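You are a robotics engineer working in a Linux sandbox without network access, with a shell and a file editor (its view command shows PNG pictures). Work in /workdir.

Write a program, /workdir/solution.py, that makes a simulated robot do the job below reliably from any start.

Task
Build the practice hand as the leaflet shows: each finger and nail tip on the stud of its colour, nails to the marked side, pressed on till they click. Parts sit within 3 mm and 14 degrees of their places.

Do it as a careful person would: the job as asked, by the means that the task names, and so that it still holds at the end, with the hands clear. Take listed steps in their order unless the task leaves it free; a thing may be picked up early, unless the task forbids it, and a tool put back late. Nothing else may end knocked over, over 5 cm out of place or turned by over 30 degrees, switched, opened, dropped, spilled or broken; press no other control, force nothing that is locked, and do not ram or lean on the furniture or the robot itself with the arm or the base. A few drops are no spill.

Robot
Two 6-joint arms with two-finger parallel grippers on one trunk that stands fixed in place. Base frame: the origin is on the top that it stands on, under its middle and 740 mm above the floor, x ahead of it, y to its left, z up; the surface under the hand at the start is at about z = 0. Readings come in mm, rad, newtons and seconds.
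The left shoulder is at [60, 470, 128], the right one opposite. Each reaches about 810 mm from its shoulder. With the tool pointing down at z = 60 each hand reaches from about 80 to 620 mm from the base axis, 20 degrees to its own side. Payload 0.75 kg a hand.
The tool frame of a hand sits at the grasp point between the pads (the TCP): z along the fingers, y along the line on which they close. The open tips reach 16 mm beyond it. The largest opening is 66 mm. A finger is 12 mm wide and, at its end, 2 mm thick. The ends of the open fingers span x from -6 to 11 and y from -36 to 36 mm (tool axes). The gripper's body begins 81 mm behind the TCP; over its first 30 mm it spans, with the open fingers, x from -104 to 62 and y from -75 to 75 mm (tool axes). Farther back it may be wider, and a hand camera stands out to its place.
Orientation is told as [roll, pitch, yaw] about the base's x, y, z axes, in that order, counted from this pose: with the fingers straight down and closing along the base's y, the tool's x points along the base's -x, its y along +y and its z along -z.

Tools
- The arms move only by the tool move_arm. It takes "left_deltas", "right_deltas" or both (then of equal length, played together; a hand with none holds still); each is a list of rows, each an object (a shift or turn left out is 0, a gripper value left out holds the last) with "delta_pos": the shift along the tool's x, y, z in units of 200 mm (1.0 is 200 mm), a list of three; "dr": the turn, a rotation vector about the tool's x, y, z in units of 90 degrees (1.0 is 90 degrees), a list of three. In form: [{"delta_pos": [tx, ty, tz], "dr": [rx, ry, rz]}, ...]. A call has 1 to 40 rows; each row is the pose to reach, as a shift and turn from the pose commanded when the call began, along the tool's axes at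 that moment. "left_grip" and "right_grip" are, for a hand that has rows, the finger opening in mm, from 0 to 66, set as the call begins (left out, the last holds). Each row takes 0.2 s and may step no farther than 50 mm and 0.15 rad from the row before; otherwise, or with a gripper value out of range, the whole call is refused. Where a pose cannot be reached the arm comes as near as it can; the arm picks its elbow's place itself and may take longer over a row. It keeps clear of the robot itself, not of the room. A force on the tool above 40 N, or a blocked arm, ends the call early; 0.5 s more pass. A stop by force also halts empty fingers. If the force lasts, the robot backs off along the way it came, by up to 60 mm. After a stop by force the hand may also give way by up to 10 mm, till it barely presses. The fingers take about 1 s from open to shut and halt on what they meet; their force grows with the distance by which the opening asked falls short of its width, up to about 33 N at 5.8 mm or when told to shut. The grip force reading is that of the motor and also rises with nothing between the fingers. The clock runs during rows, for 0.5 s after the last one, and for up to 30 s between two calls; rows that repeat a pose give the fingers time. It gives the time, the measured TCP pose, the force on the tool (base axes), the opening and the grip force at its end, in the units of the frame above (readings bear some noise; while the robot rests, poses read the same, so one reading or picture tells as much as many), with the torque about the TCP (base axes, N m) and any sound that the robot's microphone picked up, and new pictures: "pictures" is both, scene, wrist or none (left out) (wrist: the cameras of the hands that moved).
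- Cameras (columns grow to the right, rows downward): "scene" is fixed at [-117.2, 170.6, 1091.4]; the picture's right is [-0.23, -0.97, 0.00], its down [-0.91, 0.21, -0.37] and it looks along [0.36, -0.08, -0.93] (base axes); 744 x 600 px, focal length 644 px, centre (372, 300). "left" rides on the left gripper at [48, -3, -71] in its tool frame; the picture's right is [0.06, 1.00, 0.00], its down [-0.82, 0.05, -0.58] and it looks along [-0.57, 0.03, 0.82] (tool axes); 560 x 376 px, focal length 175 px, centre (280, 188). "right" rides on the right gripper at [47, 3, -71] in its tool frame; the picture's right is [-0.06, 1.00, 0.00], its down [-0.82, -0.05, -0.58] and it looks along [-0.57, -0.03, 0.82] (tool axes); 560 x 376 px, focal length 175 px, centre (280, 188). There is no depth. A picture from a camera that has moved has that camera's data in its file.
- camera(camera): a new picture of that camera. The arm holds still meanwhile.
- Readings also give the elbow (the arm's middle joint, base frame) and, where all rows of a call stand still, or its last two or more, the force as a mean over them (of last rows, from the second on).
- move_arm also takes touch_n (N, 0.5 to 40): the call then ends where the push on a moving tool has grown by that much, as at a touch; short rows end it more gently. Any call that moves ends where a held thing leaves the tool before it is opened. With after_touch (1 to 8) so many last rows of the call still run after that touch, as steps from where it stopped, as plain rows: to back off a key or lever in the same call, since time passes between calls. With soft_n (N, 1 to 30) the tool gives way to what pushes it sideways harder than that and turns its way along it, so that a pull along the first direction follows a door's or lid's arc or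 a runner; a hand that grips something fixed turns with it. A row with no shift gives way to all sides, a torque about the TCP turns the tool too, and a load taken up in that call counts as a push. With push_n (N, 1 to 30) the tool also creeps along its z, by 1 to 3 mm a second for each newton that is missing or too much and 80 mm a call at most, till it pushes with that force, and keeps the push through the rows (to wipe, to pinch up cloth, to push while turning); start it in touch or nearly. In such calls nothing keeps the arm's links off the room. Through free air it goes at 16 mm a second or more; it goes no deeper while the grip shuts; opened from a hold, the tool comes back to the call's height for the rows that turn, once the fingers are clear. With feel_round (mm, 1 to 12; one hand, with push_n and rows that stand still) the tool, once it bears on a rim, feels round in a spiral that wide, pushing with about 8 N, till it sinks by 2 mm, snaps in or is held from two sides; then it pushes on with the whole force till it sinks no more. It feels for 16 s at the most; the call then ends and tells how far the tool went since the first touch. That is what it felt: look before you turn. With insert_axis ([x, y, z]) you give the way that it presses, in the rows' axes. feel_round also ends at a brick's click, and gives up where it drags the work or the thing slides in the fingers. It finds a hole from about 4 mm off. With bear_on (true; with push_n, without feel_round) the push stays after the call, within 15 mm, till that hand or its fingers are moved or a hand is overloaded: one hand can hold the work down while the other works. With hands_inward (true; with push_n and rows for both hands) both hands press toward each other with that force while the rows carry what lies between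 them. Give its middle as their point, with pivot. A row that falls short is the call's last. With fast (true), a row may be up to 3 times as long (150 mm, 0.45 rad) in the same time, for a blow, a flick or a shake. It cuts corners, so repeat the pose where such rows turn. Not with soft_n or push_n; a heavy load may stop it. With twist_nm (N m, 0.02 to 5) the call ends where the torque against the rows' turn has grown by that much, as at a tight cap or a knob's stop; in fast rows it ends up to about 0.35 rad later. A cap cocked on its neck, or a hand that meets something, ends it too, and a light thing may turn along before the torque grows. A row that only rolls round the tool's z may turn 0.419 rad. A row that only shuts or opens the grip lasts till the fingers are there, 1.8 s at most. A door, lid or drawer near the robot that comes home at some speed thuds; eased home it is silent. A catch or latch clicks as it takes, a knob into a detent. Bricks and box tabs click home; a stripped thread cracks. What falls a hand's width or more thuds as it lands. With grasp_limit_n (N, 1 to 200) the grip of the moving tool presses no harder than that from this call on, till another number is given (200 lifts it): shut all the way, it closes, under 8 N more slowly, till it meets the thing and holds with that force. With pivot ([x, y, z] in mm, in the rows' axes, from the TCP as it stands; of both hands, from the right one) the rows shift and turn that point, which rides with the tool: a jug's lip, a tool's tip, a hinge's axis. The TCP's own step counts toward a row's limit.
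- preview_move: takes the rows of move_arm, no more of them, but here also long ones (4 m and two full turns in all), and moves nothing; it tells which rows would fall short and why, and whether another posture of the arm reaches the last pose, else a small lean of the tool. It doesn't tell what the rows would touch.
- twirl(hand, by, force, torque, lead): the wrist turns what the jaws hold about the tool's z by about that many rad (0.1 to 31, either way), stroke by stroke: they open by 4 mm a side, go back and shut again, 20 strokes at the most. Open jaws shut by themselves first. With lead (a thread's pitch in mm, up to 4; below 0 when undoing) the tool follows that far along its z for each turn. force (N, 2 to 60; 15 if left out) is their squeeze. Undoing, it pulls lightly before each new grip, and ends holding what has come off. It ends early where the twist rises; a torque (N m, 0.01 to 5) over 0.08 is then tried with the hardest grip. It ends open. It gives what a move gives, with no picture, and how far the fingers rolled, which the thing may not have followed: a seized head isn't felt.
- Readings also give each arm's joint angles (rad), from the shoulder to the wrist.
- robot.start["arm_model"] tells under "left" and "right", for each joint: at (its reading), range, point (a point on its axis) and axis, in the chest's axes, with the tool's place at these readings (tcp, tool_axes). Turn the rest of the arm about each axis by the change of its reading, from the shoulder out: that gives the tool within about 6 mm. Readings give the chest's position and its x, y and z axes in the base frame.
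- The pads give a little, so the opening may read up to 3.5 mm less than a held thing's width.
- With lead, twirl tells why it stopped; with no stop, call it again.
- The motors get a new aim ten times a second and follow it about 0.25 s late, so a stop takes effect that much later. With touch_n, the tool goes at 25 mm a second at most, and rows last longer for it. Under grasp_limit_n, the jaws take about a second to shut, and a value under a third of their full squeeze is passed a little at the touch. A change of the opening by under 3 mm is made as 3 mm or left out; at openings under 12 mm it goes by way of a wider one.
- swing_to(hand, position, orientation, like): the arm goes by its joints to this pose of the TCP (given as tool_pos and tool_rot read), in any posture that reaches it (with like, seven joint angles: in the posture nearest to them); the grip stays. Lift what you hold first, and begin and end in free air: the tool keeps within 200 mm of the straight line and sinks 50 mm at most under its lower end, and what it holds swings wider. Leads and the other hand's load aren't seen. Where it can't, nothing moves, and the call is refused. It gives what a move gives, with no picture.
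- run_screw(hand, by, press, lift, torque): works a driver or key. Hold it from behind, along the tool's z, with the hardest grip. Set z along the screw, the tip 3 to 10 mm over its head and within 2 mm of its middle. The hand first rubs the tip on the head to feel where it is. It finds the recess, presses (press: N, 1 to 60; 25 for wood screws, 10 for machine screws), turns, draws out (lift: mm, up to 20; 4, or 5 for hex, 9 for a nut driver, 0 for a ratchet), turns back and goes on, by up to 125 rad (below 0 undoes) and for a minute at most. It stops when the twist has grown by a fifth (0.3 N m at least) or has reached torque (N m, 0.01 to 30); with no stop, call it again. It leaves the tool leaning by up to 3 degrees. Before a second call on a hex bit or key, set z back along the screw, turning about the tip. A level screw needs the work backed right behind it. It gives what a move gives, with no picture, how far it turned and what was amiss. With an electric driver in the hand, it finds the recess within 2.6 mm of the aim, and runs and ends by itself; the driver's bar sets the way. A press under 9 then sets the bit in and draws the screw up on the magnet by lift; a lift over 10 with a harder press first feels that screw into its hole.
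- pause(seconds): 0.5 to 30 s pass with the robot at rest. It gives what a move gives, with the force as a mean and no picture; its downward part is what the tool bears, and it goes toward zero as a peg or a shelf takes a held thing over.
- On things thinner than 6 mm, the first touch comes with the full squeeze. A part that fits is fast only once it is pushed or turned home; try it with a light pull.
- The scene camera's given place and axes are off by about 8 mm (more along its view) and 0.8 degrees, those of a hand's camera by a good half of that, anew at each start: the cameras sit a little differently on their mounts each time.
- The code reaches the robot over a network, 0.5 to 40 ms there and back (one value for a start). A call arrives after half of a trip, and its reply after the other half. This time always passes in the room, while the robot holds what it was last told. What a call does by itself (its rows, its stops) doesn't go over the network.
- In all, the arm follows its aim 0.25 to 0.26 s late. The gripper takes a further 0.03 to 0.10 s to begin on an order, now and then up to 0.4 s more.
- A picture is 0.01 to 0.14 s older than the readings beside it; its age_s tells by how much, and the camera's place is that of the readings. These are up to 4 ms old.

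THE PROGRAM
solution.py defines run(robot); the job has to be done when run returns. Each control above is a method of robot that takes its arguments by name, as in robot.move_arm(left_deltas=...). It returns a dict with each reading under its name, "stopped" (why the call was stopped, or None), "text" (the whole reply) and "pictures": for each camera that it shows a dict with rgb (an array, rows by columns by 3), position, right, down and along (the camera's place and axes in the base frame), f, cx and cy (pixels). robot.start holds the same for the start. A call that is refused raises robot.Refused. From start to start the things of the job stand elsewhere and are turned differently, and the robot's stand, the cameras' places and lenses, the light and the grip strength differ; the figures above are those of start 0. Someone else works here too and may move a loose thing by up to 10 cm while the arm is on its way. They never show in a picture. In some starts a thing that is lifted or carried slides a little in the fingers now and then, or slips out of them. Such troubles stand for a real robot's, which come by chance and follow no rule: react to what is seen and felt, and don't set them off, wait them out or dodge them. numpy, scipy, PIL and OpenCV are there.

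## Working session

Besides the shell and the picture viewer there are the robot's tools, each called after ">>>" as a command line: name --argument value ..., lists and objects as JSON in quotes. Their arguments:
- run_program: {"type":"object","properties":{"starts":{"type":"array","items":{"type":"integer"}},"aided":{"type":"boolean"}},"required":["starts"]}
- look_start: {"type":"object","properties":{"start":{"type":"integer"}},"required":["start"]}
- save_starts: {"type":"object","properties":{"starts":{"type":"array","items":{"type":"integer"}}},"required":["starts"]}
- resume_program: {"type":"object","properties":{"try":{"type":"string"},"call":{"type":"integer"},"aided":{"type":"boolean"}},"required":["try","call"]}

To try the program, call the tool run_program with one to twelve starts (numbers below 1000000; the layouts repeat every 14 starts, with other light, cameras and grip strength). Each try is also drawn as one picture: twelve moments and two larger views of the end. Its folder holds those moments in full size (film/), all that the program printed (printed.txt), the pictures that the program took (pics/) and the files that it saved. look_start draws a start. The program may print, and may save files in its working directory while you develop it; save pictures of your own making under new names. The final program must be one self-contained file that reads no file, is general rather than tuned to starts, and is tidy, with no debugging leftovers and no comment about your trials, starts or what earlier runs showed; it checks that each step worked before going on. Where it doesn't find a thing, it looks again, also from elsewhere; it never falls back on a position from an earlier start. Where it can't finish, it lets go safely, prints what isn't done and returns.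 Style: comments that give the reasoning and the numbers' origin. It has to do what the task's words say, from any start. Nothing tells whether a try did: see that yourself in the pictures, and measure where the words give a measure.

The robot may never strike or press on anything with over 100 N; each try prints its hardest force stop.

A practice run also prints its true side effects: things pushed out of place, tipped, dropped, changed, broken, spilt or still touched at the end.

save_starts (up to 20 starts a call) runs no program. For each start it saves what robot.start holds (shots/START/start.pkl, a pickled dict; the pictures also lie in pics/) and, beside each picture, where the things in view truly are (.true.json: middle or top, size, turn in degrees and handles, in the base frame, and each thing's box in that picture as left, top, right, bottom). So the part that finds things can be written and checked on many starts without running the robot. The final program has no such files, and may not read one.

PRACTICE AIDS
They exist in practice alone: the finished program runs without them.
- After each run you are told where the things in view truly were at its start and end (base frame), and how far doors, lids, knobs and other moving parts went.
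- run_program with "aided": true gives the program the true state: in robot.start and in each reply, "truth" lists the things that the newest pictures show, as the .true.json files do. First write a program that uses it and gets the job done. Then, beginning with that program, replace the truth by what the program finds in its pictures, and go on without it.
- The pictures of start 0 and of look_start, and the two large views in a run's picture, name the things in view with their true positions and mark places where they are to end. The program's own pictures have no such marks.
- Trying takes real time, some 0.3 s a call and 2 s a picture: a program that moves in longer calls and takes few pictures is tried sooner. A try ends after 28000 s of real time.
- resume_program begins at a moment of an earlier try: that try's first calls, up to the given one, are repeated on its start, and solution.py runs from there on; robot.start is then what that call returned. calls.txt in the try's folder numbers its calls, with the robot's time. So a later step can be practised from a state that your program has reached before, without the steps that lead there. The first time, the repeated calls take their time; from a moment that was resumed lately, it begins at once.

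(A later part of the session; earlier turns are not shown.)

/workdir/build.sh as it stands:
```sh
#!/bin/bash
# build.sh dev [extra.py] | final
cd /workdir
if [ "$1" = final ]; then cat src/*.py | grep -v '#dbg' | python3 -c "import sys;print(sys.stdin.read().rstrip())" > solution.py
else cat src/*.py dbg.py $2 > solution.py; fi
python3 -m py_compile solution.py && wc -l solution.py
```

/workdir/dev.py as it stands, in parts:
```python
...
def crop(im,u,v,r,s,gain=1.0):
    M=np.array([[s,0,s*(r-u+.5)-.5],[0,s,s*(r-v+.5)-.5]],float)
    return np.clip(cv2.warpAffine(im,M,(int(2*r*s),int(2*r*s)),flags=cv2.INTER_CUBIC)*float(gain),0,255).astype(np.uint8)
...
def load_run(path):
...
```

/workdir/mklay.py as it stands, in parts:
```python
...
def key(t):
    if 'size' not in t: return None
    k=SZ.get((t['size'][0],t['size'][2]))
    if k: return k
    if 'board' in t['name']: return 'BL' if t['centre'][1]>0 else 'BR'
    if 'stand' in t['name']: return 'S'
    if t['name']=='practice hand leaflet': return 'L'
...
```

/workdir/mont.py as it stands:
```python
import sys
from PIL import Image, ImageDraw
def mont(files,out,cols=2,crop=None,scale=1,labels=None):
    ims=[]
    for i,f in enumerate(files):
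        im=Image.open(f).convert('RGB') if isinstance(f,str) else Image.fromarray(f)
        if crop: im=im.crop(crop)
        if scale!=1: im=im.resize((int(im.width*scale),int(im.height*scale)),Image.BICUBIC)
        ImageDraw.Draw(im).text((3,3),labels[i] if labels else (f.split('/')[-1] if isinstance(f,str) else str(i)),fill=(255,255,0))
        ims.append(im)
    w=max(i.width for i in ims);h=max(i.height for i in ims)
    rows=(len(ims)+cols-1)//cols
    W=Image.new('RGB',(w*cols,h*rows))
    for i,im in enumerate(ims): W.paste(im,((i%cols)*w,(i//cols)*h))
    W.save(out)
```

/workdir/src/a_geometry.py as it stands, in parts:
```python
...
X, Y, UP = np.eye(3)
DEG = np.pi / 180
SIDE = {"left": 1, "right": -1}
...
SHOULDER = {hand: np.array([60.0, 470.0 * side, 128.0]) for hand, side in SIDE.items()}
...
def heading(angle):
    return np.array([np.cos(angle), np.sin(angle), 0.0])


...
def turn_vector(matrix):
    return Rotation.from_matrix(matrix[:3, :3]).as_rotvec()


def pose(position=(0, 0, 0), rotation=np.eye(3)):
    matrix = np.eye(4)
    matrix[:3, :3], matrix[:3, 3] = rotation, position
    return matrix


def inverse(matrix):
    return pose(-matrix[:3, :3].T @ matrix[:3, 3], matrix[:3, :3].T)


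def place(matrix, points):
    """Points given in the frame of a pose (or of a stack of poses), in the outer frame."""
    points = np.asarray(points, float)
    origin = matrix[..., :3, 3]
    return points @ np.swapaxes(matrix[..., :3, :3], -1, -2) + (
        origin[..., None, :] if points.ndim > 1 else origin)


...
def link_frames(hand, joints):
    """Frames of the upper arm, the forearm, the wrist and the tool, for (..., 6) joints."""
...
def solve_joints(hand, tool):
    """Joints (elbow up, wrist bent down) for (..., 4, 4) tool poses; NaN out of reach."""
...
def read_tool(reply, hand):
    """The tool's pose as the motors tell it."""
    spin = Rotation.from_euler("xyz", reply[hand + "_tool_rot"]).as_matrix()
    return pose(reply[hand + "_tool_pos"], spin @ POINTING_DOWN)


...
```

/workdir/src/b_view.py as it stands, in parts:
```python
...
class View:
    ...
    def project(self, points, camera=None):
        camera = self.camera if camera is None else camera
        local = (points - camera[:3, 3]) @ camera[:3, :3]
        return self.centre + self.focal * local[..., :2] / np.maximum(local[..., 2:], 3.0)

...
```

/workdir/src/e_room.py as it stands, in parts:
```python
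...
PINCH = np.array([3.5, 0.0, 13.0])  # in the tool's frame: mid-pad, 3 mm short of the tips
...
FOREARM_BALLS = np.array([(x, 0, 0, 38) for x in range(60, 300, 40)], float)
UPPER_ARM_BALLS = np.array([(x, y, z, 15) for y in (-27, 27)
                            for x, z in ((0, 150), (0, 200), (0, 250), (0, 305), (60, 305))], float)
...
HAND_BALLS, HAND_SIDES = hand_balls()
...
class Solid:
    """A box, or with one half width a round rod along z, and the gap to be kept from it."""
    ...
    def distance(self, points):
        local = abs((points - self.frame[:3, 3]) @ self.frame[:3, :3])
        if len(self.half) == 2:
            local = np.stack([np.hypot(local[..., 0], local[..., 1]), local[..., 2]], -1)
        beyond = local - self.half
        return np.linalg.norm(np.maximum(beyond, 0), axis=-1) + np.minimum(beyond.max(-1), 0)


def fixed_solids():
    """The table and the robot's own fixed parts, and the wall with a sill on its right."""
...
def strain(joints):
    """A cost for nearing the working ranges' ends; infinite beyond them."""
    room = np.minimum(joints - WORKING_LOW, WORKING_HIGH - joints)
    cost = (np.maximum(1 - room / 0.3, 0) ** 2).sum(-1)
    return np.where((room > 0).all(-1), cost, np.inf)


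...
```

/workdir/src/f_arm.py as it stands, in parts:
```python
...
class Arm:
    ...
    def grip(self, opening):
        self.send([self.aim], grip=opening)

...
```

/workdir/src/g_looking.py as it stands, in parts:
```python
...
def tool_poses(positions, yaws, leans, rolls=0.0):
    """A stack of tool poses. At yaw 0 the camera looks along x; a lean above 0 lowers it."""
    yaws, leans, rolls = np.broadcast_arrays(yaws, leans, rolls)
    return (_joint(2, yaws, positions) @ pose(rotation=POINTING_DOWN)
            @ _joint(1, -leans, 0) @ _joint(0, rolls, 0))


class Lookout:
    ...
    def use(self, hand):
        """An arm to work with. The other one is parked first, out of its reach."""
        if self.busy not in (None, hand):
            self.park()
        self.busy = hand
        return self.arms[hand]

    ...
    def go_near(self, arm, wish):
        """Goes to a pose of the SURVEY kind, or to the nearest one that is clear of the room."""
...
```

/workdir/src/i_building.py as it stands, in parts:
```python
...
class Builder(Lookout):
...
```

>>> run_program --starts '[12,9]' --aided true

```text
start 12: the program ran to its end; ended at 691 s after 264 calls; force stops 0; side effects: none; picture: runs/016_start12/film.png
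truly, at the start (base frame, mm): practice hand stand middle [209.0, 11.0, 57.0], turned -178.0 degrees; practice thumb middle [120.0, 213.0, 35.0], turned -90.0 degrees; nail tip middle [206.0, -245.0, 36.0], turned -99.0 degrees; yellow banded finger middle [219.0, 347.0, 8.0], turned -88.0 degrees; nail tip middle [65.0, -215.0, 34.0], turned -69.0 degrees; green banded finger middle [245.0, 293.0, 47.0], turned -110.0 degrees; nail tip middle [224.0, -314.0, 9.0], turned -59.0 degrees; blue banded finger middle [147.0, 150.0, 8.0], turned -92.0 degrees; nail tip middle [214.0, -156.0, 34.0], turned -144.0 degrees; purple banded finger middle [205.0, 213.0, 37.0], turned 86.0 degrees; nail tip middle [60.0, -154.0, 6.0], turned 117.0 degrees; towel middle [420.0, 779.0, 20.0], its own corners [[343.0, 677.0, 22.0], [397.0, 792.0, 2.0], [340.0, 905.0, 8.0], [535.0, 748.0, 3.0]], 36% lying open; practice hand parts board middle [154.0, -223.0, 10.0], turned -69.0 degrees; practice hand leaflet middle [490.0, 115.0, 133.0], turned -82.0 degrees; practice hand parts board middle [165.0, 253.0, 10.0], turned -90.0 degrees
truly, at the end (base frame, mm): practice hand stand middle [209.0, 11.0, 57.0], turned -178.0 degrees; practice thumb middle [119.0, 211.0, 35.0], turned -92.0 degrees; nail tip middle [206.0, -245.0, 36.0], turned -99.0 degrees; yellow banded finger middle [241.0, 412.0, 8.0], turned -95.0 degrees; nail tip middle [65.0, -215.0, 34.0], turned -69.0 degrees; green banded finger middle [246.0, 287.0, 47.0], turned -112.0 degrees; nail tip middle [224.0, -314.0, 9.0], turned -59.0 degrees; blue banded finger middle [147.0, 150.0, 8.0], turned -92.0 degrees; nail tip middle [214.0, -156.0, 34.0], turned -144.0 degrees; purple banded finger middle [204.0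, 209.0, 37.0], turned 85.0 degrees; nail tip middle [60.0, -154.0, 6.0], turned 117.0 degrees; practice hand parts board middle [165.0, 250.0, 10.0], turned -92.0 degrees; practice hand leaflet middle [490.0, 115.0, 133.0], turned -82.0 degrees; practice hand parts board middle [154.0, -223.0, 10.0], turned -69.0 degrees; towel middle [420.0, 779.0, 20.0], its own corners [[343.0, 677.0, 22.0], [397.0, 792.0, 2.0], [340.0, 905.0, 8.0], [535.0, 748.0, 3.0]], 36% lying open; stamping kit case middle [350.0, 134.0, -287.0], turned -90.0 degrees
pening:.0f} mm, not on it")
<run_path>.Setback: the jaws shut to 0 mm, not on it

During handling of the above exception, another exception occurred:

Traceback (most recent call last):
  File "solution.py", line 1878, in dev_run
    job.build()
    ~~~~~~~~~^^
  File "solution.py", line 1612, in build
    self.recover(part)
    ~~~~~~~~~~~~^^^^^^
  File "solution.py", line 1784, in recover
    arm.line(withdrawn(arm.tool, 40))
    ~~~~~~~~^^^^^^^^^^^^^^^^^^^^^^^^^
  File "solution.py", line 1175, in line
    self.follow(path, **options)
    ~~~~~~~~~~~^^^^^^^^^^^^^^^^^
  File "solution.py", line 1163, in follow
    stopped = self.send(aims[start:start + 20], **options)
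  File "solution.py", line 1133, in send
    self.reply, self.aim = self.robot.move_arm(**options), aims[-1]
                           ~~~~~~~~~~~~~~~~~~~^^^^^^^^^^^
Refused: row 1 steps farther than a row can; nothing moved
Traceback (most recent call last):
  File "solution.py", line 1609, in build
    self.advance(part)
    ~~~~~~~~~~~~^^^^^^
  File "solution.py", line 1630, in advance
    self.pick(plan, part)
    ~~~~~~~~~^^^^^^^^^^^^
  File "solution.py", line 1670, in pick
    raise Setback(f"the jaws shut to {arm.opening:.0f} mm, not on it")
<run_path>.Setback: the jaws shut to 0 mm, not on it

During handling of the above exception, another exception occurred:

Traceback (most recent call last):
  File "solution.py", line 1878, in dev_run
    job.build()
    ~~~~~~~~~^^
  File "solution.py", line 1612, in build
    self.recover(part)
    ~~~~~~~~~~~~^^^^^^
  File "solution.py", line 1784, in recover
    arm.line(withdrawn(arm.tool, 40))
    ~~~~~~~~^^^^^^^^^^^^^^^^^^^^^^^^^
  File "solution.py", line 1175, in line
    self.follow(path, **options)
    ~~~~~~~~~~~^^^^^^^^^^^^^^^^^
  File "solution.py", line 1163, in follow
    stopped = self.send(aims[start:start + 20], **options)
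  File "solution.py", line 1133, in send
    self.reply, self.aim = self.robot.move_arm(**options), aims[-1]
                           ~~~~~~~~~~~~~~~~~~~^^^^^^^^^^^
Refused: row 1 steps farther than a row can; nothing moved

start 9: the program ran to its end; ended at 209 s after 74 calls; force stops 0; side effects: none; picture: runs/016_start9/film.png
truly, at the start (base frame, mm): practice hand stand middle [141.0, 28.0, 57.0], turned -7.0 degrees; practice thumb middle [94.0, 205.0, 35.0], turned -80.0 degrees; nail tip middle [64.0, -118.0, 8.0], turned -116.0 degrees; yellow banded finger middle [178.0, 219.0, 42.0], turned -45.0 degrees; nail tip middle [172.0, -311.0, 7.0], turned 78.0 degrees; green banded finger middle [204.0, 305.0, 47.0], turned -100.0 degrees; nail tip middle [243.0, -112.0, 9.0], turned 72.0 degrees; blue banded finger middle [46.0, 278.0, 44.0], turned -10.0 degrees; nail tip middle [246.0, -200.0, 7.0], turned 23.0 degrees; purple banded finger middle [108.0, 342.0, 8.0], turned -82.0 degrees; nail tip middle [72.0, -330.0, 7.0], turned 57.0 degrees; towel middle [370.0, 779.0, 20.0], its own corners [[292.0, 677.0, 22.0], [346.0, 792.0, 2.0], [290.0, 905.0, 8.0], [485.0, 748.0, 3.0]], 36% lying open; practice hand parts board middle [132.0, 252.0, 10.0], turned -80.0 degrees; practice hand parts board middle [115.0, -217.0, 10.0], turned -90.0 degrees
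truly, at the end (base frame, mm): practice hand stand middle [141.0, 28.0, 57.0], turned -7.0 degrees; practice thumb middle [94.0, 205.0, 35.0], turned -80.0 degrees; nail tip middle [64.0, -118.0, 8.0], turned -116.0 degrees; yellow banded finger middle [178.0, 219.0, 42.0], turned -45.0 degrees; nail tip middle [172.0, -311.0, 7.0], turned 78.0 degrees; green banded finger middle [204.0, 305.0, 47.0], turned -100.0 degrees; nail tip middle [243.0, -112.0, 9.0], turned 72.0 degrees; blue banded finger middle [46.0, 278.0, 44.0], turned -10.0 degrees; nail tip middle [246.0, -200.0, 7.0], turned 23.0 degrees; purple banded finger middle [108.0, 342.0, 8.0], turned -82.0 degrees; nail tip middle [72.0, -330.0, 7.0], turned 57.0 degrees; practice hand parts board middle [132.0, 252.0, 10.0], turned -80.0 degrees; practice hand leaflet middle [419.0, 19.0, 133.0], turned -86.0 degrees
.use("left" if middle[1] > 0 else "right"), (50 if part.upright() else 32) * DEG
                  ~~~~~~~~^^^^^^^^^^^^^^^^^^^^^^^^^^^^^^^^^^^^^^
  File "solution.py", line 1287, in use
    self.park()
    ~~~~~~~~~^^
  File "solution.py", line 1293, in park
    self.go_near(self.arms[self.busy], PARKED)
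    ~~~~~~~~~~~~^^^^^^^^^^^^^^^^^^^^^^^^^^^^^^
  File "solution.py", line 1308, in go_near
    arm.travel(tools[best], room, WIDE_OPEN)
    ~~~~~~~~~~^^^^^^^^^^^^^^^^^^^^^^^^^^^^^^
  File "solution.py", line 1248, in travel
    self.follow(best, grip=grip)
    ~~~~~~~~~~~^^^^^^^^^^^^^^^^^
  File "solution.py", line 1163, in follow
    stopped = self.send(aims[start:start + 20], **options)
  File "solution.py", line 1133, in send
    self.reply, self.aim = self.robot.move_arm(**options), aims[-1]
                           ~~~~~~~~~~~~~~~~~~~^^^^^^^^^^^
           ~~~~~~~~~~~~^^
Refused: row 1 steps farther than a row can; nothing moved
Traceback (most recent call last):
  File "solution.py", line 1878, in dev_run
    job.build()
    ~~~~~~~~~^^
  File "solution.py", line 1608, in build
    self.inspect(part)
    ~~~~~~~~~~~~^^^^^^
  File "solution.py", line 1393, in inspect
    arm, zenith = self.use("left" if middle[1] > 0 else "right"), (50 if part.upright() else 32) * DEG
                  ~~~~~~~~^^^^^^^^^^^^^^^^^^^^^^^^^^^^^^^^^^^^^^
  File "solution.py", line 1287, in use
    self.park()
    ~~~~~~~~~^^
  File "solution.py", line 1293, in park
    self.go_near(self.arms[self.busy], PARKED)
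    ~~~~~~~~~~~~^^^^^^^^^^^^^^^^^^^^^^^^^^^^^^
  File "solution.py", line 1308, in go_near
    arm.travel(tools[best], room, WIDE_OPEN)
    ~~~~~~~~~~^^^^^^^^^^^^^^^^^^^^^^^^^^^^^^
  File "solution.py", line 1248, in travel
    self.follow(best, grip=grip)
    ~~~~~~~~~~~^^^^^^^^^^^^^^^^^
  File "solution.py", line 1163, in follow
    stopped = self.send(aims[start:start + 20], **options)
  File "solution.py", line 1133, in send
    self.reply, self.aim = self.robot.move_arm(**options), aims[-1]
                           ~~~~~~~~~~~~~~~~~~~^^^^^^^^^^^
Refused: row 1 steps farther than a row can; nothing moved
```

```bash
cd /workdir; grep -v '^ \|Trace' runs/016_start12/printed.txt | cut -c1-220 | head -90; grep -v '^ \|Trace' runs/016_start9/printed.txt | cut -c1-220 | head -20
```

```text
#54 SURVEY t=200 stand [205.6   8.5  -0.7] -178.6 ERR [ 0.6  0.6 -0.7] 0.4
#54    Fr 0.79 [127. 215.  35.] tilt 0 ERR [-0.6  1.8  0.1] tilt 0 yaw 136
#54    Fy 0.61 [229. 345.   8.] tilt 90 ERR [-0.8  0.   0. ] tilt 1
#54    Fg 0.72 [254. 293.  47.] tilt 0 ERR [-0.6  2.1 -0.4] tilt 0 yaw 111
#54    Fb 0.94 [154. 151.   7.] tilt 93 ERR [ 0.   1.5 -0.9] tilt 3
#54    Fp 0.76 [213. 213.  37.] tilt 0 ERR [0.4 1.5 0.1] tilt 0 yaw -40
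#54    Nr 0.84 [ 206. -248.   36.] tilt 0 ERR [ 0.3 -1.1 -0.1] tilt 0 yaw 4
#54    Ny 0.57 [  66. -215.   34.] tilt 0 ERR [ 0.8 -0.4  0. ] tilt 0 yaw -1
#54    Ng 0.75 [ 221. -317.   11.] tilt 97 ERR [-1.5 -0.9  1.7] tilt 11
#54    Nb 0.72 [ 215. -160.   34.] tilt 0 ERR [-0.2 -1.9 -0.5] tilt 0 yaw -5
#54    Np 0.75 [  61. -157.    5.] tilt 95 ERR [-0.4 -3.6 -1.4] tilt -4
#54 == inspect Fr
#59 inspect Fr 0.99 [127. 214.  35.] tilt 0 ERR [-0.5  1.6  0.4] tilt 0 yaw 136
#59 creases -74 -0.01 104
#61 creases 112 -0.64 68
#64 creases -170 -0.82 10
#66 creases -70 -1.03 4
The red finger: its creases are not to be seen.
#70 == inspect Fr
#75 inspect Fr 0.95 [128. 216.  35.] tilt 0 ERR [ 0.5  2.7 -0.1] tilt 0 yaw 136
#75 creases -36 0.0 124
#78 creases -176 -0.93 16
#82 creases 10 -0.95 49
#85 creases -84 -1.17 45
The red finger: its creases are not to be seen.
#89 == inspect Fr
#93 inspect Fr 0.92 [127. 215.  35.] tilt 0 ERR [-0.6  1.8  0.1] tilt 0 yaw 136
#93 creases -164 0.0 124
#96 creases 158 -0.82 37
#98 creases -134 -0.79 31
#100 creases -32 -1.02 8
The red finger: its creases are not to be seen.
#106 == inspect Fr
#110 inspect Fr 0.91 [127. 215.  35.] tilt 0 ERR [-0.7  2.2  0.1] tilt 0 yaw 136
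#110 creases -164 0.0 124
#113 creases -178 -0.61 12
#115 creases -38 -1.0 2
#119 creases 74 -1.0 4
The red finger: its creases are not to be seen.
#124 == inspect Fr
#128 inspect Fr 0.93 [127. 214.  35.] tilt 0 ERR [-0.5  1.6  0.2] tilt 0 yaw 136
#128 creases -174 0.0 124
#132 creases 176 -0.87 9
#134 creases -48 -1.0 2
#136 creases 66 -1.0 6
The red finger: its creases are not to be seen.
#141 == inspect Fr
#145 inspect Fr 0.92 [128. 214.  35.] tilt 0 ERR [-0.3  1.6  0.4] tilt 0 yaw 136
#145 creases -176 0.0 124
#149 creases -170 -0.94 6
#151 creases 58 -1.0 2
#154 creases -60 -1.0 9
The red finger: its creases are not to be seen.
#159 == inspect Fy
#163 inspect Fy 0.81 [228. 346.   9.] tilt 92 ERR [-1.   1.   0.9] tilt 3
#163 drag [ 6.5 24.1  0. ]
#163 plan left lean -90 pinch [-7.4 -3.3 21.6] open+-6 roll -24
#166 hover 0.85 [1.8 1.3 0. ]
#166 hover Fy 0.81 [230. 347.   9.] tilt 92 ERR [0.7 2.3 0.9] tilt 3
#169 pressed [ 0.9 -3.8 -0.2]
#170    >> left stopped in row 5 (left hand): the held thing left the tool; the commanded pose is now the measured one
The yellow finger: the left arm stopped in row 5 (left hand): the held thing left the tool; the commanded pose is now the measured one.
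#173 == inspect Fy
#177 inspect Fy 0.62 [229. 348.  11.] tilt 86 ERR [-0.9  1.7  2.7] tilt -3
#177 plan left lean -75 pinch [-1.7 -0.8 29.3] open+6 roll -24
#179 hover 0.85 [0.5 1.3 0. ]
#179 hover Fy 0.62 [230. 349.  11.] tilt 86 ERR [-0.4  3.1  2.7] tilt -3
#187 at grasp [ 0.  -0.3 -0.4]
#188 width 15.6 17.0
The yellow finger: there is no place to set it down.
While backing away: there is no place to set it down.
#189 == inspect Fy
#243 SURVEY t=857 stand [206.2   8.6  -1.1] -178.4 ERR [ 0.   0.6 -1.1] 0.6
#243    Fr 0.77 [126. 213.  35.] tilt 0 ERR [-0.8  1.8  0.5] tilt 0 yaw 138
#243    Fy 0.68 [252. 410.   8.] tilt 87 ERR [-0.1  0.8  0.3] tilt -3
#243    Fg 0.67 [255. 287.  47.] tilt 0 ERR [-0.6  2.4  0.2] tilt 0 yaw 113
#243    Fb 0.95 [154. 151.   7.] tilt 94 ERR [ 0.2  1.5 -0.8] tilt 4
#243    Fp 0.76 [212. 209.  37.] tilt 0 ERR [-0.1  1.2  0.1] tilt 0 yaw -39
#243    Nr 0.87 [ 205. -248.   36.] tilt 0 ERR [-0.  -1.2 -0.1] tilt 0 yaw 5
#243    Ny 0.55 [  66. -215.   34.] tilt 0 ERR [ 0.7 -0.7  0.1] tilt 0 yaw -1
#243    Ng 0.78 [ 221. -317.   11.] tilt 96 ERR [-1.5 -0.7  1.7] tilt 10
#243    Nb 0.69 [ 215. -160.   34.] tilt 0 ERR [-0.2 -1.8 -0.5] tilt 0 yaw -7
#243    Np 0.75 [  61. -156.    5.] tilt 96 ERR [-0.3 -3.3 -1.1] tilt -3
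#248 inspect Fy 0.82 [252. 412.  10.] tilt 90 ERR [-0.1  2.1  1.5] tilt 0
#248 plan left lean -45 pinch [-3.1  1.4 19.3] open+9 roll 24
#250    >> left left hand out of reach, approached as far as the arm can: row 1 (row 1: the arm would meet the robot's body; short by 24.0 mm and 0.017 rad)
#251 hover 0.76 [-1.3 -0.9  0. ]
#251 hover Fy 0.82 [251. 411.  10.] tilt 90 ERR [-1.4  1.1  1.5] tilt 0
#252    >> left left hand out of reach, approached as far as the arm can: row 3 (row 3: the arm would meet the robot's body; short by 5.0 mm and 0.0 rad)
#253    >> left left hand out of reach, approached as far as the arm can: row 1 (row 1: the arm would meet the robot's body; short by 10.0 mm and 0.035 rad)
#55 SURVEY t=202 stand [149.5  27.6  -0.5] -4.9 ERR [ 0.1  0.7 -0.5] 1.3
#55    Fr 0.93 [ 92. 205.  35.] tilt 0 ERR [-0.5  0.8  0.3] tilt 0 yaw 124
#55    Fy 0.83 [176. 220.  42.] tilt 0 ERR [-0.6  0.9  0.1] tilt 0 yaw 89
#55    Fg 0.72 [201. 307.  47.] tilt 0 ERR [-0.1  1.1 -0.2] tilt 0 yaw 144
#55    Fb 0.78 [ 44. 277.  44.] tilt 0 ERR [0.2 1.1 0.1] tilt 0 yaw 9
#55    Fp 0.90 [106. 342.   8.] tilt 89 ERR [ 1.3  1.1 -0.2] tilt 0
#55    Nr 0.72 [  68. -122.    6.] tilt 101 ERR [ 0.8 -2.2 -1.7] tilt 2
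#55    Ny 0.61 [ 175. -308.    6.] tilt 104 ERR [-2.5  2.9 -0.9] tilt 5
#55    Ng 0.52 [ 249. -110.    8.] tilt 98 ERR [ 2.5  0.5 -0.8] tilt 11
#55    Nb 0.72 [ 250. -200.    5.] tilt 90 ERR [-0.4 -1.1 -2.2] tilt -9
#55    Np 0.56 [  79. -331.    8.] tilt 113 ERR [0.5 0.1 0.8] tilt 23
#55 == inspect Fr
#60 inspect Fr 0.55 [  61. -490.   10.] tilt 92 ERR [ -31.6 -694.3  -25.1] tilt 92 yaw 125
The red finger: it is not where it was.
#62 == inspect Fr
The red finger: the right arm finds no place to look from.
#65 == inspect Fr
The red finger: the right arm finds no place to look from.
#67 == inspect Fr
The red finger: the right arm finds no place to look from.
```

```bash
cd /workdir; export OMP_NUM_THREADS=1 OPENBLAS_NUM_THREADS=1; cat > t_show.py <<'E'
# t_show.py RUN n1,n2.. [KEY radius scale] : pictures of calls, cropped round a part's true place
from dev import *
from mklay import key
run=sys.argv[1]; L,cal,B,V=load_run('runs/'+run); base=pickle.load(open(f'runs/{run}/snap.pkl','rb'))[1]; W=list(pickle.load(open(f'runs/{run}/snap.pkl','rb'))[0].values())[0]['G']['W']
want=[]
for a in sys.argv[2].split(','): want+=list(range(int(a.split('-')[0]),int(a.split('-')[-1])+1))
ims=[];lab=[]
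for v in V:
    if v.n+base in want:
        im=v.rgb
        if len(sys.argv)>3:
            t=[t for t in v.truth if key(t)==sys.argv[3]]
            u=v.project(place(W,t[0]['centre'])) if t else v.project(place(v.tool,PINCH))
            im=crop(v.rgb,*u,int(sys.argv[4]),float(sys.argv[5]),1.15)
        ims.append(im); lab.append(str(v.n+base))
mont(ims,'v/a.png',cols=max(1,min(len(ims),1700//ims[0].shape[1])),labels=lab)
E
python3 t_show.py 016_start12 55-100 Fr 40 3; tail -32 runs/016_start12/printed.txt | head -12 | cut -c1-200;  grep '^#25' runs/016_start12/printed.txt | cut -c1-200
```

```text
    ~~~~~~~~~^^^^^^^^^^^^
  File "solution.py", line 1670, in pick
    raise Setback(f"the jaws shut to {arm.opening:.0f} mm, not on it")
<run_path>.Setback: the jaws shut to 0 mm, not on it

During handling of the above exception, another exception occurred:

Traceback (most recent call last):
  File "solution.py", line 1878, in dev_run
    job.build()
    ~~~~~~~~~^^
  File "solution.py", line 1612, in build
#250    >> left left hand out of reach, approached as far as the arm can: row 1 (row 1: the arm would meet the robot's body; short by 24.0 mm and 0.017 rad)
#251 hover 0.76 [-1.3 -0.9  0. ]
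#251 hover Fy 0.82 [251. 411.  10.] tilt 90 ERR [-1.4  1.1  1.5] tilt 0
#252    >> left left hand out of reach, approached as far as the arm can: row 3 (row 3: the arm would meet the robot's body; short by 5.0 mm and 0.0 rad)
#253    >> left left hand out of reach, approached as far as the arm can: row 1 (row 1: the arm would meet the robot's body; short by 10.0 mm and 0.035 rad)
#258    >> left left hand out of reach, approached as far as the arm can: row 1 (row 1: the arm would meet the robot's body; short by 7.0 mm and 0.017 rad)
```

View /workdir/v/a.png

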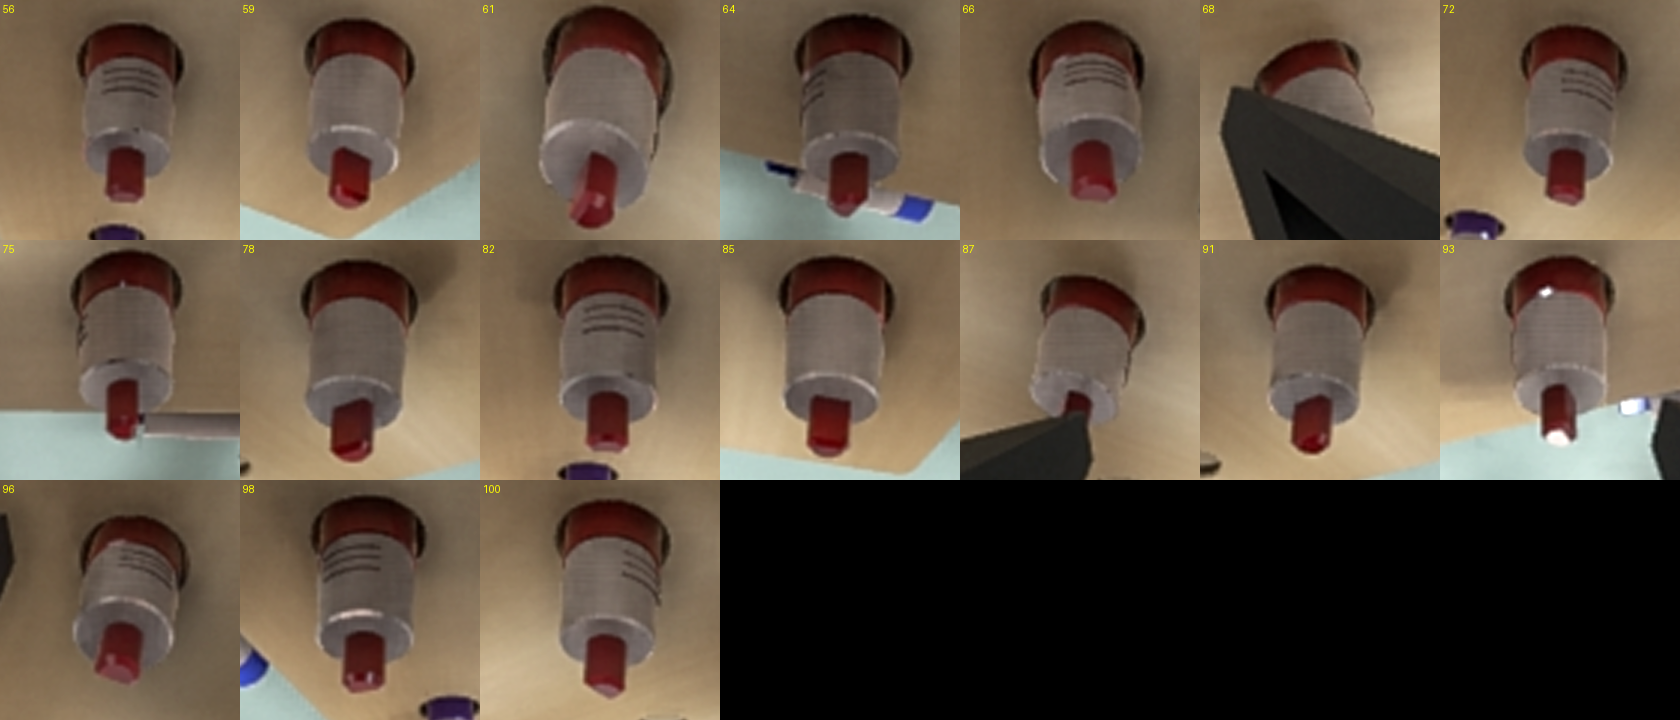

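```bash
cd /workdir; export OMP_NUM_THREADS=1 OPENBLAS_NUM_THREADS=1; cat > /tmp/t.py <<'E'
import sys; sys.path.insert(0,'/workdir')
from dev import *
L,cal,B,V=load_run('runs/016_start12'); c=cal['left']
for n in list(range(166,174))+list(range(249,262)):
    o=L[n-1]; T=read_tool(o,'left'); q=solve_joints('left',T); qa=solve_joints('left',o['aim'])
    up,fore,wr,tool=link_frames('left',qa)
    print(n,o['rows'],place(c.tool(q),PINCH).round(1),'aim',place(c.tool(qa),PINCH).round(1),'F',o['left_force'],'w',o['left_grip_width'],o['left_gripper_force'],'q',qa if n>240 else '',(wr[:3,3]-SHOULDER['left']).round() if n>240 else '')
    if n in(250,252,253,258):
        P=place(tool,HAND_BALLS[:,:3]); print('    ',[round(float((s.distance(P)-HAND_BALLS[:,3]).min())) for s in fixed_solids()[5:7]], 'upper',(np.linalg.norm(P[:,None]-place(up,UPPER_ARM_BALLS[:,:3]),axis=-1)-HAND_BALLS[:,3:]).min().round(), 'shoulder',(np.linalg.norm(P-SHOULDER['left'],axis=1)-HAND_BALLS[:,3]).min().round())
E
python3 /tmp/t.py; python3 t_show.py 016_start12 160-180,249-253
```

```text
166 1 [234.7 360.1  42.8] aim [234.1 360.1  42.9] F [0.7, 0.6, 2.5] w 23.4 0.1 q  
167 1 [235.9 359.2  33.3] aim [235.4 357.5  33.7] F [1.4, 1.6, 1.4] w 11.4 0.0 q  
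168 1 [235.1 358.3  34.1] aim [235.4 356.7  36. ] F [3.7, -0.4, -0.4] w 11.4 0.0 q  
169 4 [236.  347.   16.4] aim [235.4 349.9  12.3] F [-2.5, 3.2, 21.0] w 13.5 15.6 q  
170 8 [236.8 354.5  19.1] aim [236.8 354.5  19.1] F [-2.4, -1.2, 5.0] w 10.2 1.5 q  
171 0 [236.8 354.5  19.1] aim [241.1 354.   22.1] F [-2.6, 0.9, 1.5] w 9.9 0.8 q  
172 1 [236.8 354.6  19.1] aim [241.1 354.   22.1] F [-0.9, -0.7, -0.2] w 23.1 0.1 q  
173 3 [236.9 372.2  54.9] aim [243.9 372.9  61.7] F [0.0, -0.4, -3.3] w 23.1 0.0 q  
249 20 [264.8 390.8  67.8] aim [265.3 390.2  67.6] F [-0.2, -0.9, 1.3] w 26.4 0.1 q [-1.16 -0.4   1.25  1.07  1.1  -1.87] [  54. -124.   73.]
250 2 [264.3 391.7  63.7] aim [258.6 396.5  38.5] F [0.8, -0.6, 3.7] w 26.4 0.0 q [-1.16 -0.29  1.31  1.15  1.02 -2.03] [  51. -118.   49.]
     [28, 17] upper 156.0 shoulder 91.0
251 1 [264.3 391.8  63.6] aim [258.6 396.5  38.5] F [0.1, -0.9, 1.7] w 26.4 0.1 q [-1.16 -0.29  1.31  1.15  1.02 -2.03] [  51. -118.   49.]
252 3 [264.7 392.9  60.2] aim [257.8 399.7  29.3] F [0.5, -1.1, 3.1] w 26.4 0.0 q [-1.16 -0.24  1.32  1.18  1.   -2.11] [  51. -117.   40.]
     [20, 15] upper 154.0 shoulder 88.0
253 1 [264.6 393.1  60. ] aim [253.4 403.9  19.7] F [0.8, -0.8, 2.8] w 26.4 0.0 q [-1.16 -0.21  1.35  1.22  0.97 -2.15] [  48. -111.   33.]
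     [11, 9] upper 150.0 shoulder 81.0
254 1 [264.6 393.2  59.9] aim [253.4 403.9  19.7] F [0.9, -1.0, 2.1] w 26.4 0.1 q [-1.16 -0.21  1.35  1.22  0.97 -2.15] [  48. -111.   33.]
255 1 [264.3 393.2  59.8] aim [253.4 403.6  19.7] F [1.4, -0.6, 0.5] w 26.4 0.0 q [-1.16 -0.21  1.35  1.22  0.97 -2.15] [  48. -111.   33.]
256 1 [264.4 393.4  59.7] aim [253.4 403.6  19.7] F [1.8, -0.4, 1.3] w 26.4 0.0 q [-1.16 -0.21  1.35  1.22  0.97 -2.15] [  48. -111.   33.]
257 7 [269.4 395.7  53.6] aim [258.8 409.2  11.8] F [-1.1, -0.9, 2.0] w 26.4 0.0 q [-1.13 -0.13  1.36  1.31  0.95 -2.28] [  52. -109.   23.]
258 1 [267.9 397.8  49.3] aim [252.8 415.5   2.2] F [0.9, -3.6, 1.9] w 26.4 0.1 q [-1.12 -0.11  1.39  1.35  0.92 -2.31] [  49. -102.   17.]
     [-3, 1] upper 145.0 shoulder 72.0
259 1 [267.9 397.8  49.1] aim [253.  416.    2.2] F [1.3, -5.0, 0.4] w 26.4 0.0 q [-1.12 -0.11  1.39  1.35  0.92 -2.31] [  49. -102.   17.]
260 1 [267.9 397.8  49.1] aim [253.1 416.3   2.2] F [1.8, -3.5, 1.0] w 26.4 0.1 q [-1.12 -0.11  1.39  1.35  0.92 -2.31] [  49. -102.   17.]
261 1 [267.8 397.7  48.9] aim [253.2 416.7   2.2] F [-0.9, -2.2, 1.2] w 26.4 0.0 q [-1.12 -0.11  1.39  1.35  0.92 -2.31] [  50. -102.   17.]
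```

View /workdir/v/a.png

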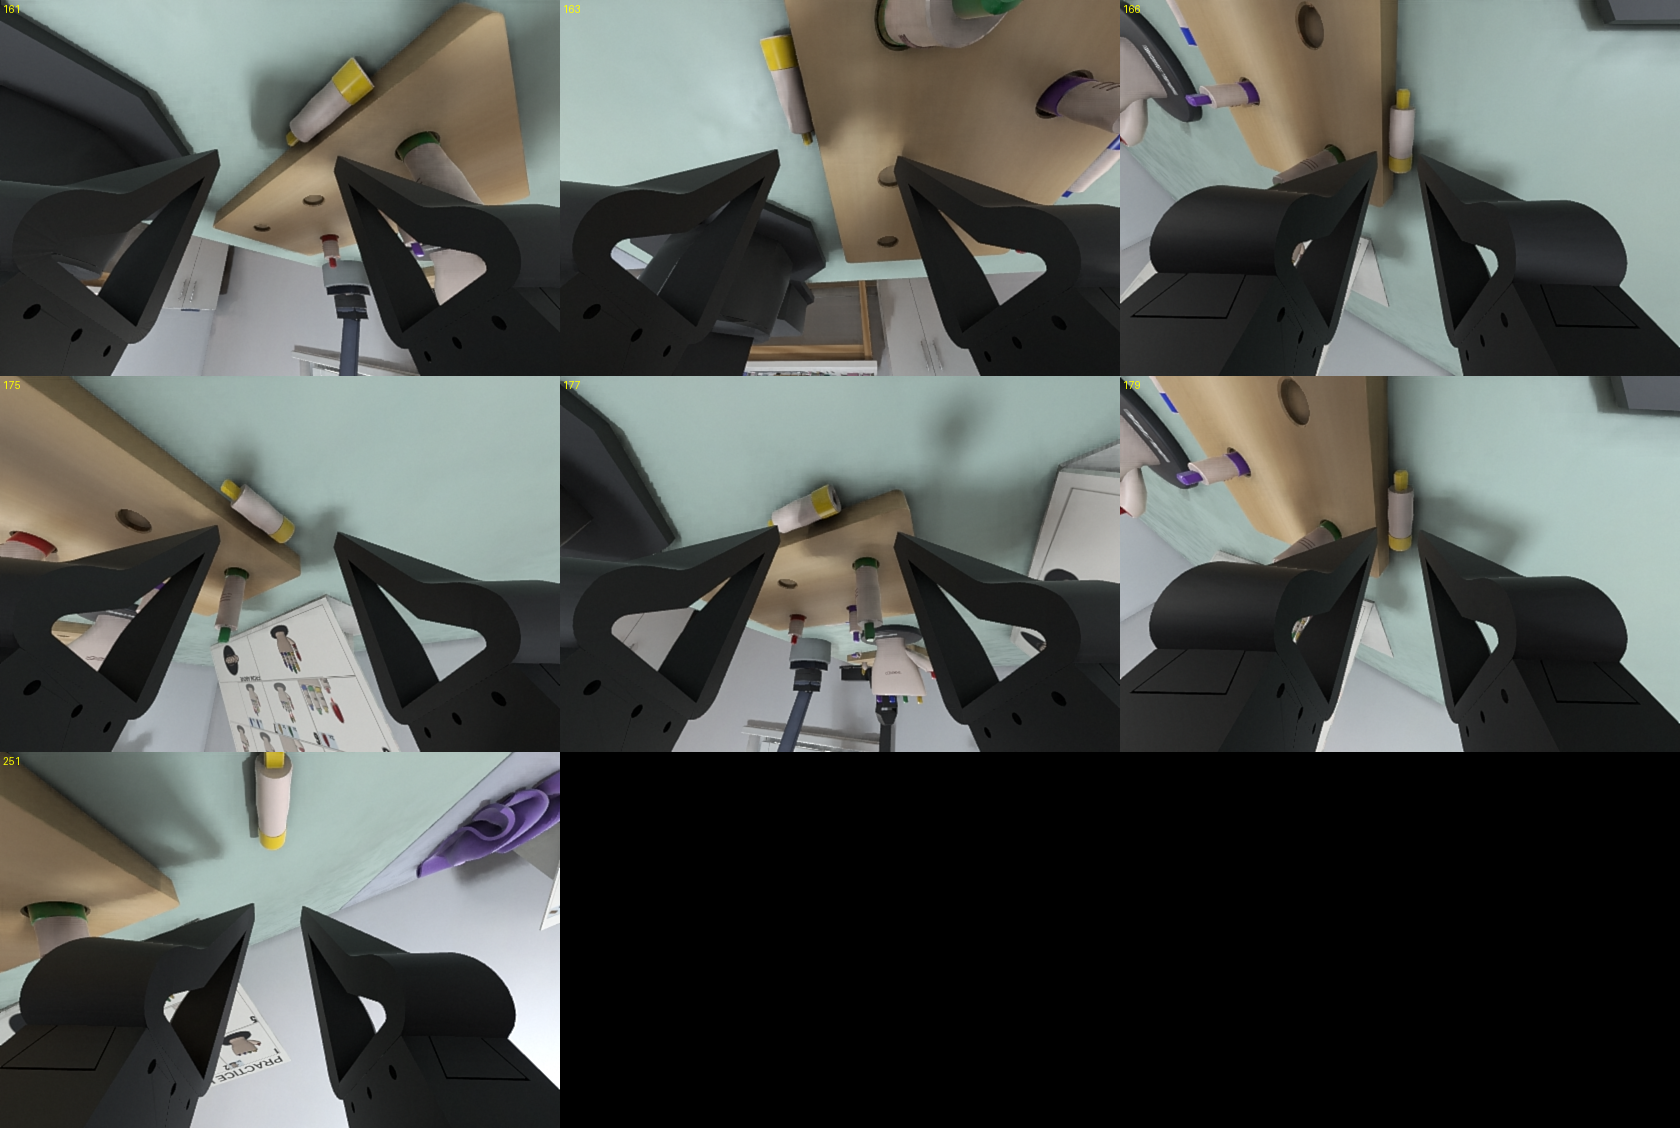

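```bash
cd /workdir; cat > exp/x_prev.py <<'E'
def run(robot):
    job=Builder(robot); rng=np.random.default_rng(1); out=[]
    for hand in ('left','right'):
        arm=job.use(hand); s=SIDE[hand]; job.go_near(arm,(230,290,220,-45,0,0)); arm.grip(30)
        q0=solve_joints(hand,arm.aim); n=0
        while n<(420 if hand=='left' else 200):
            if n%4==3: p=np.r_[rng.uniform(50,170)*heading(rng.uniform(-.3,1.9)*s)[:2],rng.uniform(10,120)]
            else: p=SHOULDER[hand]*[1,1,0]+rng.uniform(90,240)*heading(-s*rng.uniform(.3,2.0))+rng.uniform(10,90)*UP
            T=tool_poses(p[None],rng.uniform(-np.pi,np.pi,1),rng.uniform(-60,60,1)*DEG,rng.uniform(-25,25,1)*DEG)[0]
            q=solve_joints(hand,T)
            if not np.isfinite(strain(q)): continue
            path=q0+(1-np.linspace(1,0,41)[1:,None]**1.5)*(q-q0); tools=link_frames(hand,path)[3]; steps=[inverse(arm.aim)@t for t in tools]
            if max(np.linalg.norm(turn_vector(t)) for t in steps)>3.0: continue
            try: r=robot.preview_move(**{hand+'_deltas':[{"delta_pos":(t[:3,3]/200).tolist(),"dr":(turn_vector(t)/(np.pi/2)).tolist()} for t in steps]})
            except robot.Refused as e: print('refused',e); n+=1; continue
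            out.append((hand,path,r['text'])); n+=1
            if n<5 and hand=='left': print(r['text'][:400])
    pickle.dump(out,open('prev.pkl','wb'))
E
./build.sh dev exp/x_prev.py
```

```text
1899 solution.py
```

>>> run_program --starts '[0]'

```text
start 0: the program ran to its end; ended at 35 s after 627 calls; force stops 0; side effects: none; picture: runs/017_start0/film.png
truly, at the start (base frame, mm): practice hand stand middle [256.0, 11.0, 57.0], turned 96.0 degrees; practice thumb middle [120.0, 213.0, 35.0], turned -90.0 degrees; nail tip middle [332.0, -281.0, 8.0], turned -178.0 degrees; yellow banded finger middle [205.0, 213.0, 42.0], turned -55.0 degrees; nail tip middle [189.0, -315.0, 7.0], turned -89.0 degrees; green banded finger middle [165.0, 293.0, 47.0], turned 127.0 degrees; nail tip middle [169.0, -174.0, 35.0], turned -32.0 degrees; blue banded finger middle [177.0, 349.0, 8.0], turned 95.0 degrees; nail tip middle [0.0, -118.0, 8.0], turned -64.0 degrees; purple banded finger middle [273.0, 136.0, 7.0], turned 68.0 degrees; nail tip middle [32.0, -254.0, 6.0], turned -166.0 degrees; practice hand parts board middle [168.0, -213.0, 10.0], turned -92.0 degrees; practice hand parts board middle [165.0, 253.0, 10.0], turned -90.0 degrees; practice hand leaflet middle [471.0, -75.0, 133.0], turned -95.0 degrees; towel middle [420.0, 779.0, 20.0], its own corners [[342.0, 677.0, 22.0], [396.0, 792.0, 2.0], [340.0, 905.0, 8.0], [535.0, 748.0, 3.0]], 36% lying open
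truly, at the end (base frame, mm): practice hand stand middle [256.0, 11.0, 57.0], turned 96.0 degrees; practice thumb middle [120.0, 213.0, 35.0], turned -90.0 degrees; nail tip middle [332.0, -281.0, 8.0], turned -178.0 degrees; yellow banded finger middle [205.0, 213.0, 42.0], turned -55.0 degrees; nail tip middle [189.0, -315.0, 7.0], turned -89.0 degrees; green banded finger middle [165.0, 293.0, 47.0], turned 127.0 degrees; nail tip middle [169.0, -174.0, 35.0], turned -32.0 degrees; blue banded finger middle [177.0, 349.0, 8.0], turned 95.0 degrees; nail tip middle [0.0, -118.0, 8.0], turned -64.0 degrees; purple banded finger middle [273.0, 136.0, 7.0], turned 68.0 degrees; nail tip middle [32.0, -254.0, 6.0], turned -166.0 degrees; practice hand parts board middle [168.0, -213.0, 10.0], turned -92.0 degrees; practice hand leaflet middle [471.0, -75.0, 133.0], turned -95.0 degrees; practice hand parts board middle [165.0, 253.0, 10.0], turned -90.0 degrees
left hand would fall short: row 35, 36, 37, 38, 39, 40 (row 35: the arm would meet the robot's body; short by 6.0 mm and 0.07 rad; no clear posture reaches the last pose from here; it does with the tool turned by [0.227, -0.07, 0.105] rad about the base axes)
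every row is in reach
every row is in reach
every row is in reach
```

```bash
cd /workdir; export OMP_NUM_THREADS=1 OPENBLAS_NUM_THREADS=1; cat > t_prev.py <<'E'
from dev import *
import re,collections
D=pickle.load(open('runs/017_start0/prev.pkl','rb'))
print(collections.Counter(re.search(r'\(row \d+: ([^;]*)',t).group(1) if 'short' in t else 'ok' for _,_,t in D))
bad=[];good=[]
for h,path,t in D:
    m=re.search(r'\(row (\d+): ([^;]*)',t); k=int(m.group(1))-1 if m else 40
    if m and 'body' in m.group(2): bad.append((h,path[k]))
    good+=[(h,q) for q in path[max(k-6,0):k]]
def feats(h,q):
    up,fore,wr,tool=link_frames(h,q); S=SHOULDER[h]; f={}
    col=Solid(pose(S*[1,1,0]),(70,),(0,165),12); pl=Solid(pose(S*[1,1,0]),(105,),(0,25),12); fs=fixed_solids()
    P=place(tool,HAND_BALLS[:,:3]+15*HAND_SIDES[:,None]*Y); r=HAND_BALLS[:,3]
    F=place(fore,FOREARM_BALLS[:,:3]); U=place(up,UPPER_ARM_BALLS[:,:3])
    d=lambda s,P,r:(s.distance(P)-r).min()
    return [d(col,P[:-4],r[:-4]),d(col,P[-4:],42),d(pl,P,r),min(d(fs[1],P,r),999),d(fs[2],P,r),d(fs[2],F,38),(np.linalg.norm(P[:,None]-U,axis=-1)-r[:,None]).min(),(np.linalg.norm(P[:-4,None]-F,axis=-1)-38).min(),np.linalg.norm(wr[:3,3]-S),(wr[:3,3]-S)[2],np.hypot(*(wr[:3,3]-S)[:2])]
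if __name__=='__main__':
  np.set_printoptions(precision=0,suppress=True,linewidth=200)
  Bd=np.array([feats(*x) for x in bad]); Gd=np.array([feats(*x) for x in good])
  print('col colH plate mastfoot pole poleF upper fore wristdist wz wout'); print('good min',Gd.min(0)); print('good 2%',np.percentile(Gd,2,axis=0)); print(len(Bd))
  mast=np.minimum(Bd[:,3],Bd[:,4])<45
  print('mast',mast.sum()); print(Bd[mast][np.argsort(-np.minimum(Bd[mast,3],Bd[mast,4]))][:14])
  o=Bd[~mast]; print(o[np.argsort(-o[:,:3].min(1))][:36])
E
python3 t_prev.py
```

```text
Counter({'ok': 387, "the arm would meet the robot's body": 233})
col colH plate mastfoot pole poleF upper fore wristdist wz wout
good min [-34. -22.  -5. -26. -29. -20. 114.  -3. 120. -17.  31.]
good 2% [-15.  11.  15.  -8.  -7.  51. 137.  27. 153.  20.  82.]
233
mast 49
[[222. 229. 195.  -2.  11. 142. 262.  83. 346.  69. 340.]
 [282. 286. 261.  -2.   5. 116. 261.  76. 404. 105. 390.]
 [184. 173. 150.  -3.  47. 193. 240.  84. 288.  46. 284.]
 [235. 265. 217.  -8.  16. 139. 261.  81. 384.  84. 374.]
 [317. 370. 284. -11.  -8.  47. 213.  29. 538.  93. 529.]
 [280. 277. 254. -10. -11.  93. 261.  74. 395.  92. 384.]
 [248. 269. 238.  -8. -12.  85. 261.  74. 389. 116. 371.]
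 [237. 268. 228.  -6. -13.  86. 261.  76. 391. 119. 372.]
 [238. 278. 240.  12. -13.  68. 261.  72. 415. 136. 392.]
 [255. 301. 235. -15.   8. 130. 219.  38. 433.  58. 429.]
 [253. 293. 256.   0. -15.  48. 260.  61. 426. 124. 408.]
 [296. 266. 276. -16. -15. 100. 261.  83. 385. 101. 372.]
 [240. 306. 210. -16. -11.  16. 229.  43. 476.  78. 469.]
 [292. 255. 263. -12. -17.  83. 261.  70. 370.  57. 366.]]
[[ 40.  98.  46. 158. 182. 236. 171.  58. 276.  97. 259.]
 [ 39.  80.  37. 333. 358. 436. 169.  62. 252. 101. 231.]
 [ 40.  83.  37. 274. 299. 352. 177.  63. 259. 116. 232.]
 [ 37.  81.  36. 206. 215. 245. 118.  30. 262. 113. 236.]
 [ 36.  80.  45. 400. 425. 457. 164.  60. 256. 106. 234.]
 [ 36. 112.  50. 229. 253. 310. 166.  51. 293.  81. 281.]
 [ 36.  67.  46. 270. 300. 435. 182.  76. 188.  43. 183.]
 [ 35.  50.  40. 210. 237. 285. 172.  80. 169.  52. 161.]
 [ 37.  74.  34. 283. 312. 443. 182.  71. 207.  46. 202.]
 [ 33.  76.  48. 282. 306. 376. 171.  62. 256. 138. 216.]
 [ 33.  71.  42. 259. 283. 352. 178.  66. 246. 135. 206.]
 [ 33.  87.  55. 322. 338. 420. 142.  34. 270. 132. 236.]
 [ 30.  76.  47. 168. 192. 259. 174.  62. 253. 121. 222.]
 [ 30.  70.  50. 378. 402. 433. 166.  62. 248. 132. 210.]
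 [ 27.  63.  30. 202. 227. 253. 160.  51. 190.  44. 184.]
 [ 26.  95.  54. 322. 346. 418. 163.  54. 281. 108. 259.]
 [ 26.  74.  27. 371. 401. 509. 155.  40. 218.  11. 218.]
 [ 26.  55.  34. 204. 223. 280. 174.  70. 222. 124. 184.]
 [ 25.  65.  45. 170. 194. 273. 191.  77. 204.  81. 187.]
 [ 29.  78.  25. 243. 266. 384. 175.  44. 222.  16. 222.]
 [ 25.  69.  34. 170. 194. 257. 156.  41. 209.  30. 206.]
 [ 43.  92.  25. 303. 328. 421. 174.  62. 263.  76. 251.]
 [ 24.  79.  37. 304. 327. 433. 156.  50. 247.  90. 231.]
 [ 23.  63.  43. 224. 248. 320. 175.  66. 236. 131. 197.]
 [ 22.  75.  39. 309. 333. 362. 162.  53. 248. 125. 214.]
 [ 21.  61.  36. 190. 213. 295. 188.  83. 199.  85. 180.]
 [ 21.  71.  28. 179. 203. 233. 178.  69. 224.  58. 217.]
 [ 20.  70.  55. 236. 260. 332. 146.  35. 252. 138. 211.]
 [ 20.  36.  34. 228. 252. 315. 176.  74. 176.  99. 146.]
 [ 27.  80.  20. 172. 190. 211. 175.  45. 230.  25. 228.]
 [ 43.  96.  20. 212. 238. 275. 179.  63. 263.  67. 255.]
 [ 20.  58.  21. 311. 335. 429. 178.  70. 210.  93. 188.]
 [ 20.  65.  24. 183. 208. 274. 176.  51. 203.  32. 201.]
 [ 19.  40.  50. 242. 266. 364. 172.  84. 169.  98. 138.]
 [ 19.  57.  35. 357. 386. 447. 180.  74. 195.  65. 184.]
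 [ 23.  51.  19. 316. 340. 414. 186.  83. 194.  83. 176.]]
```

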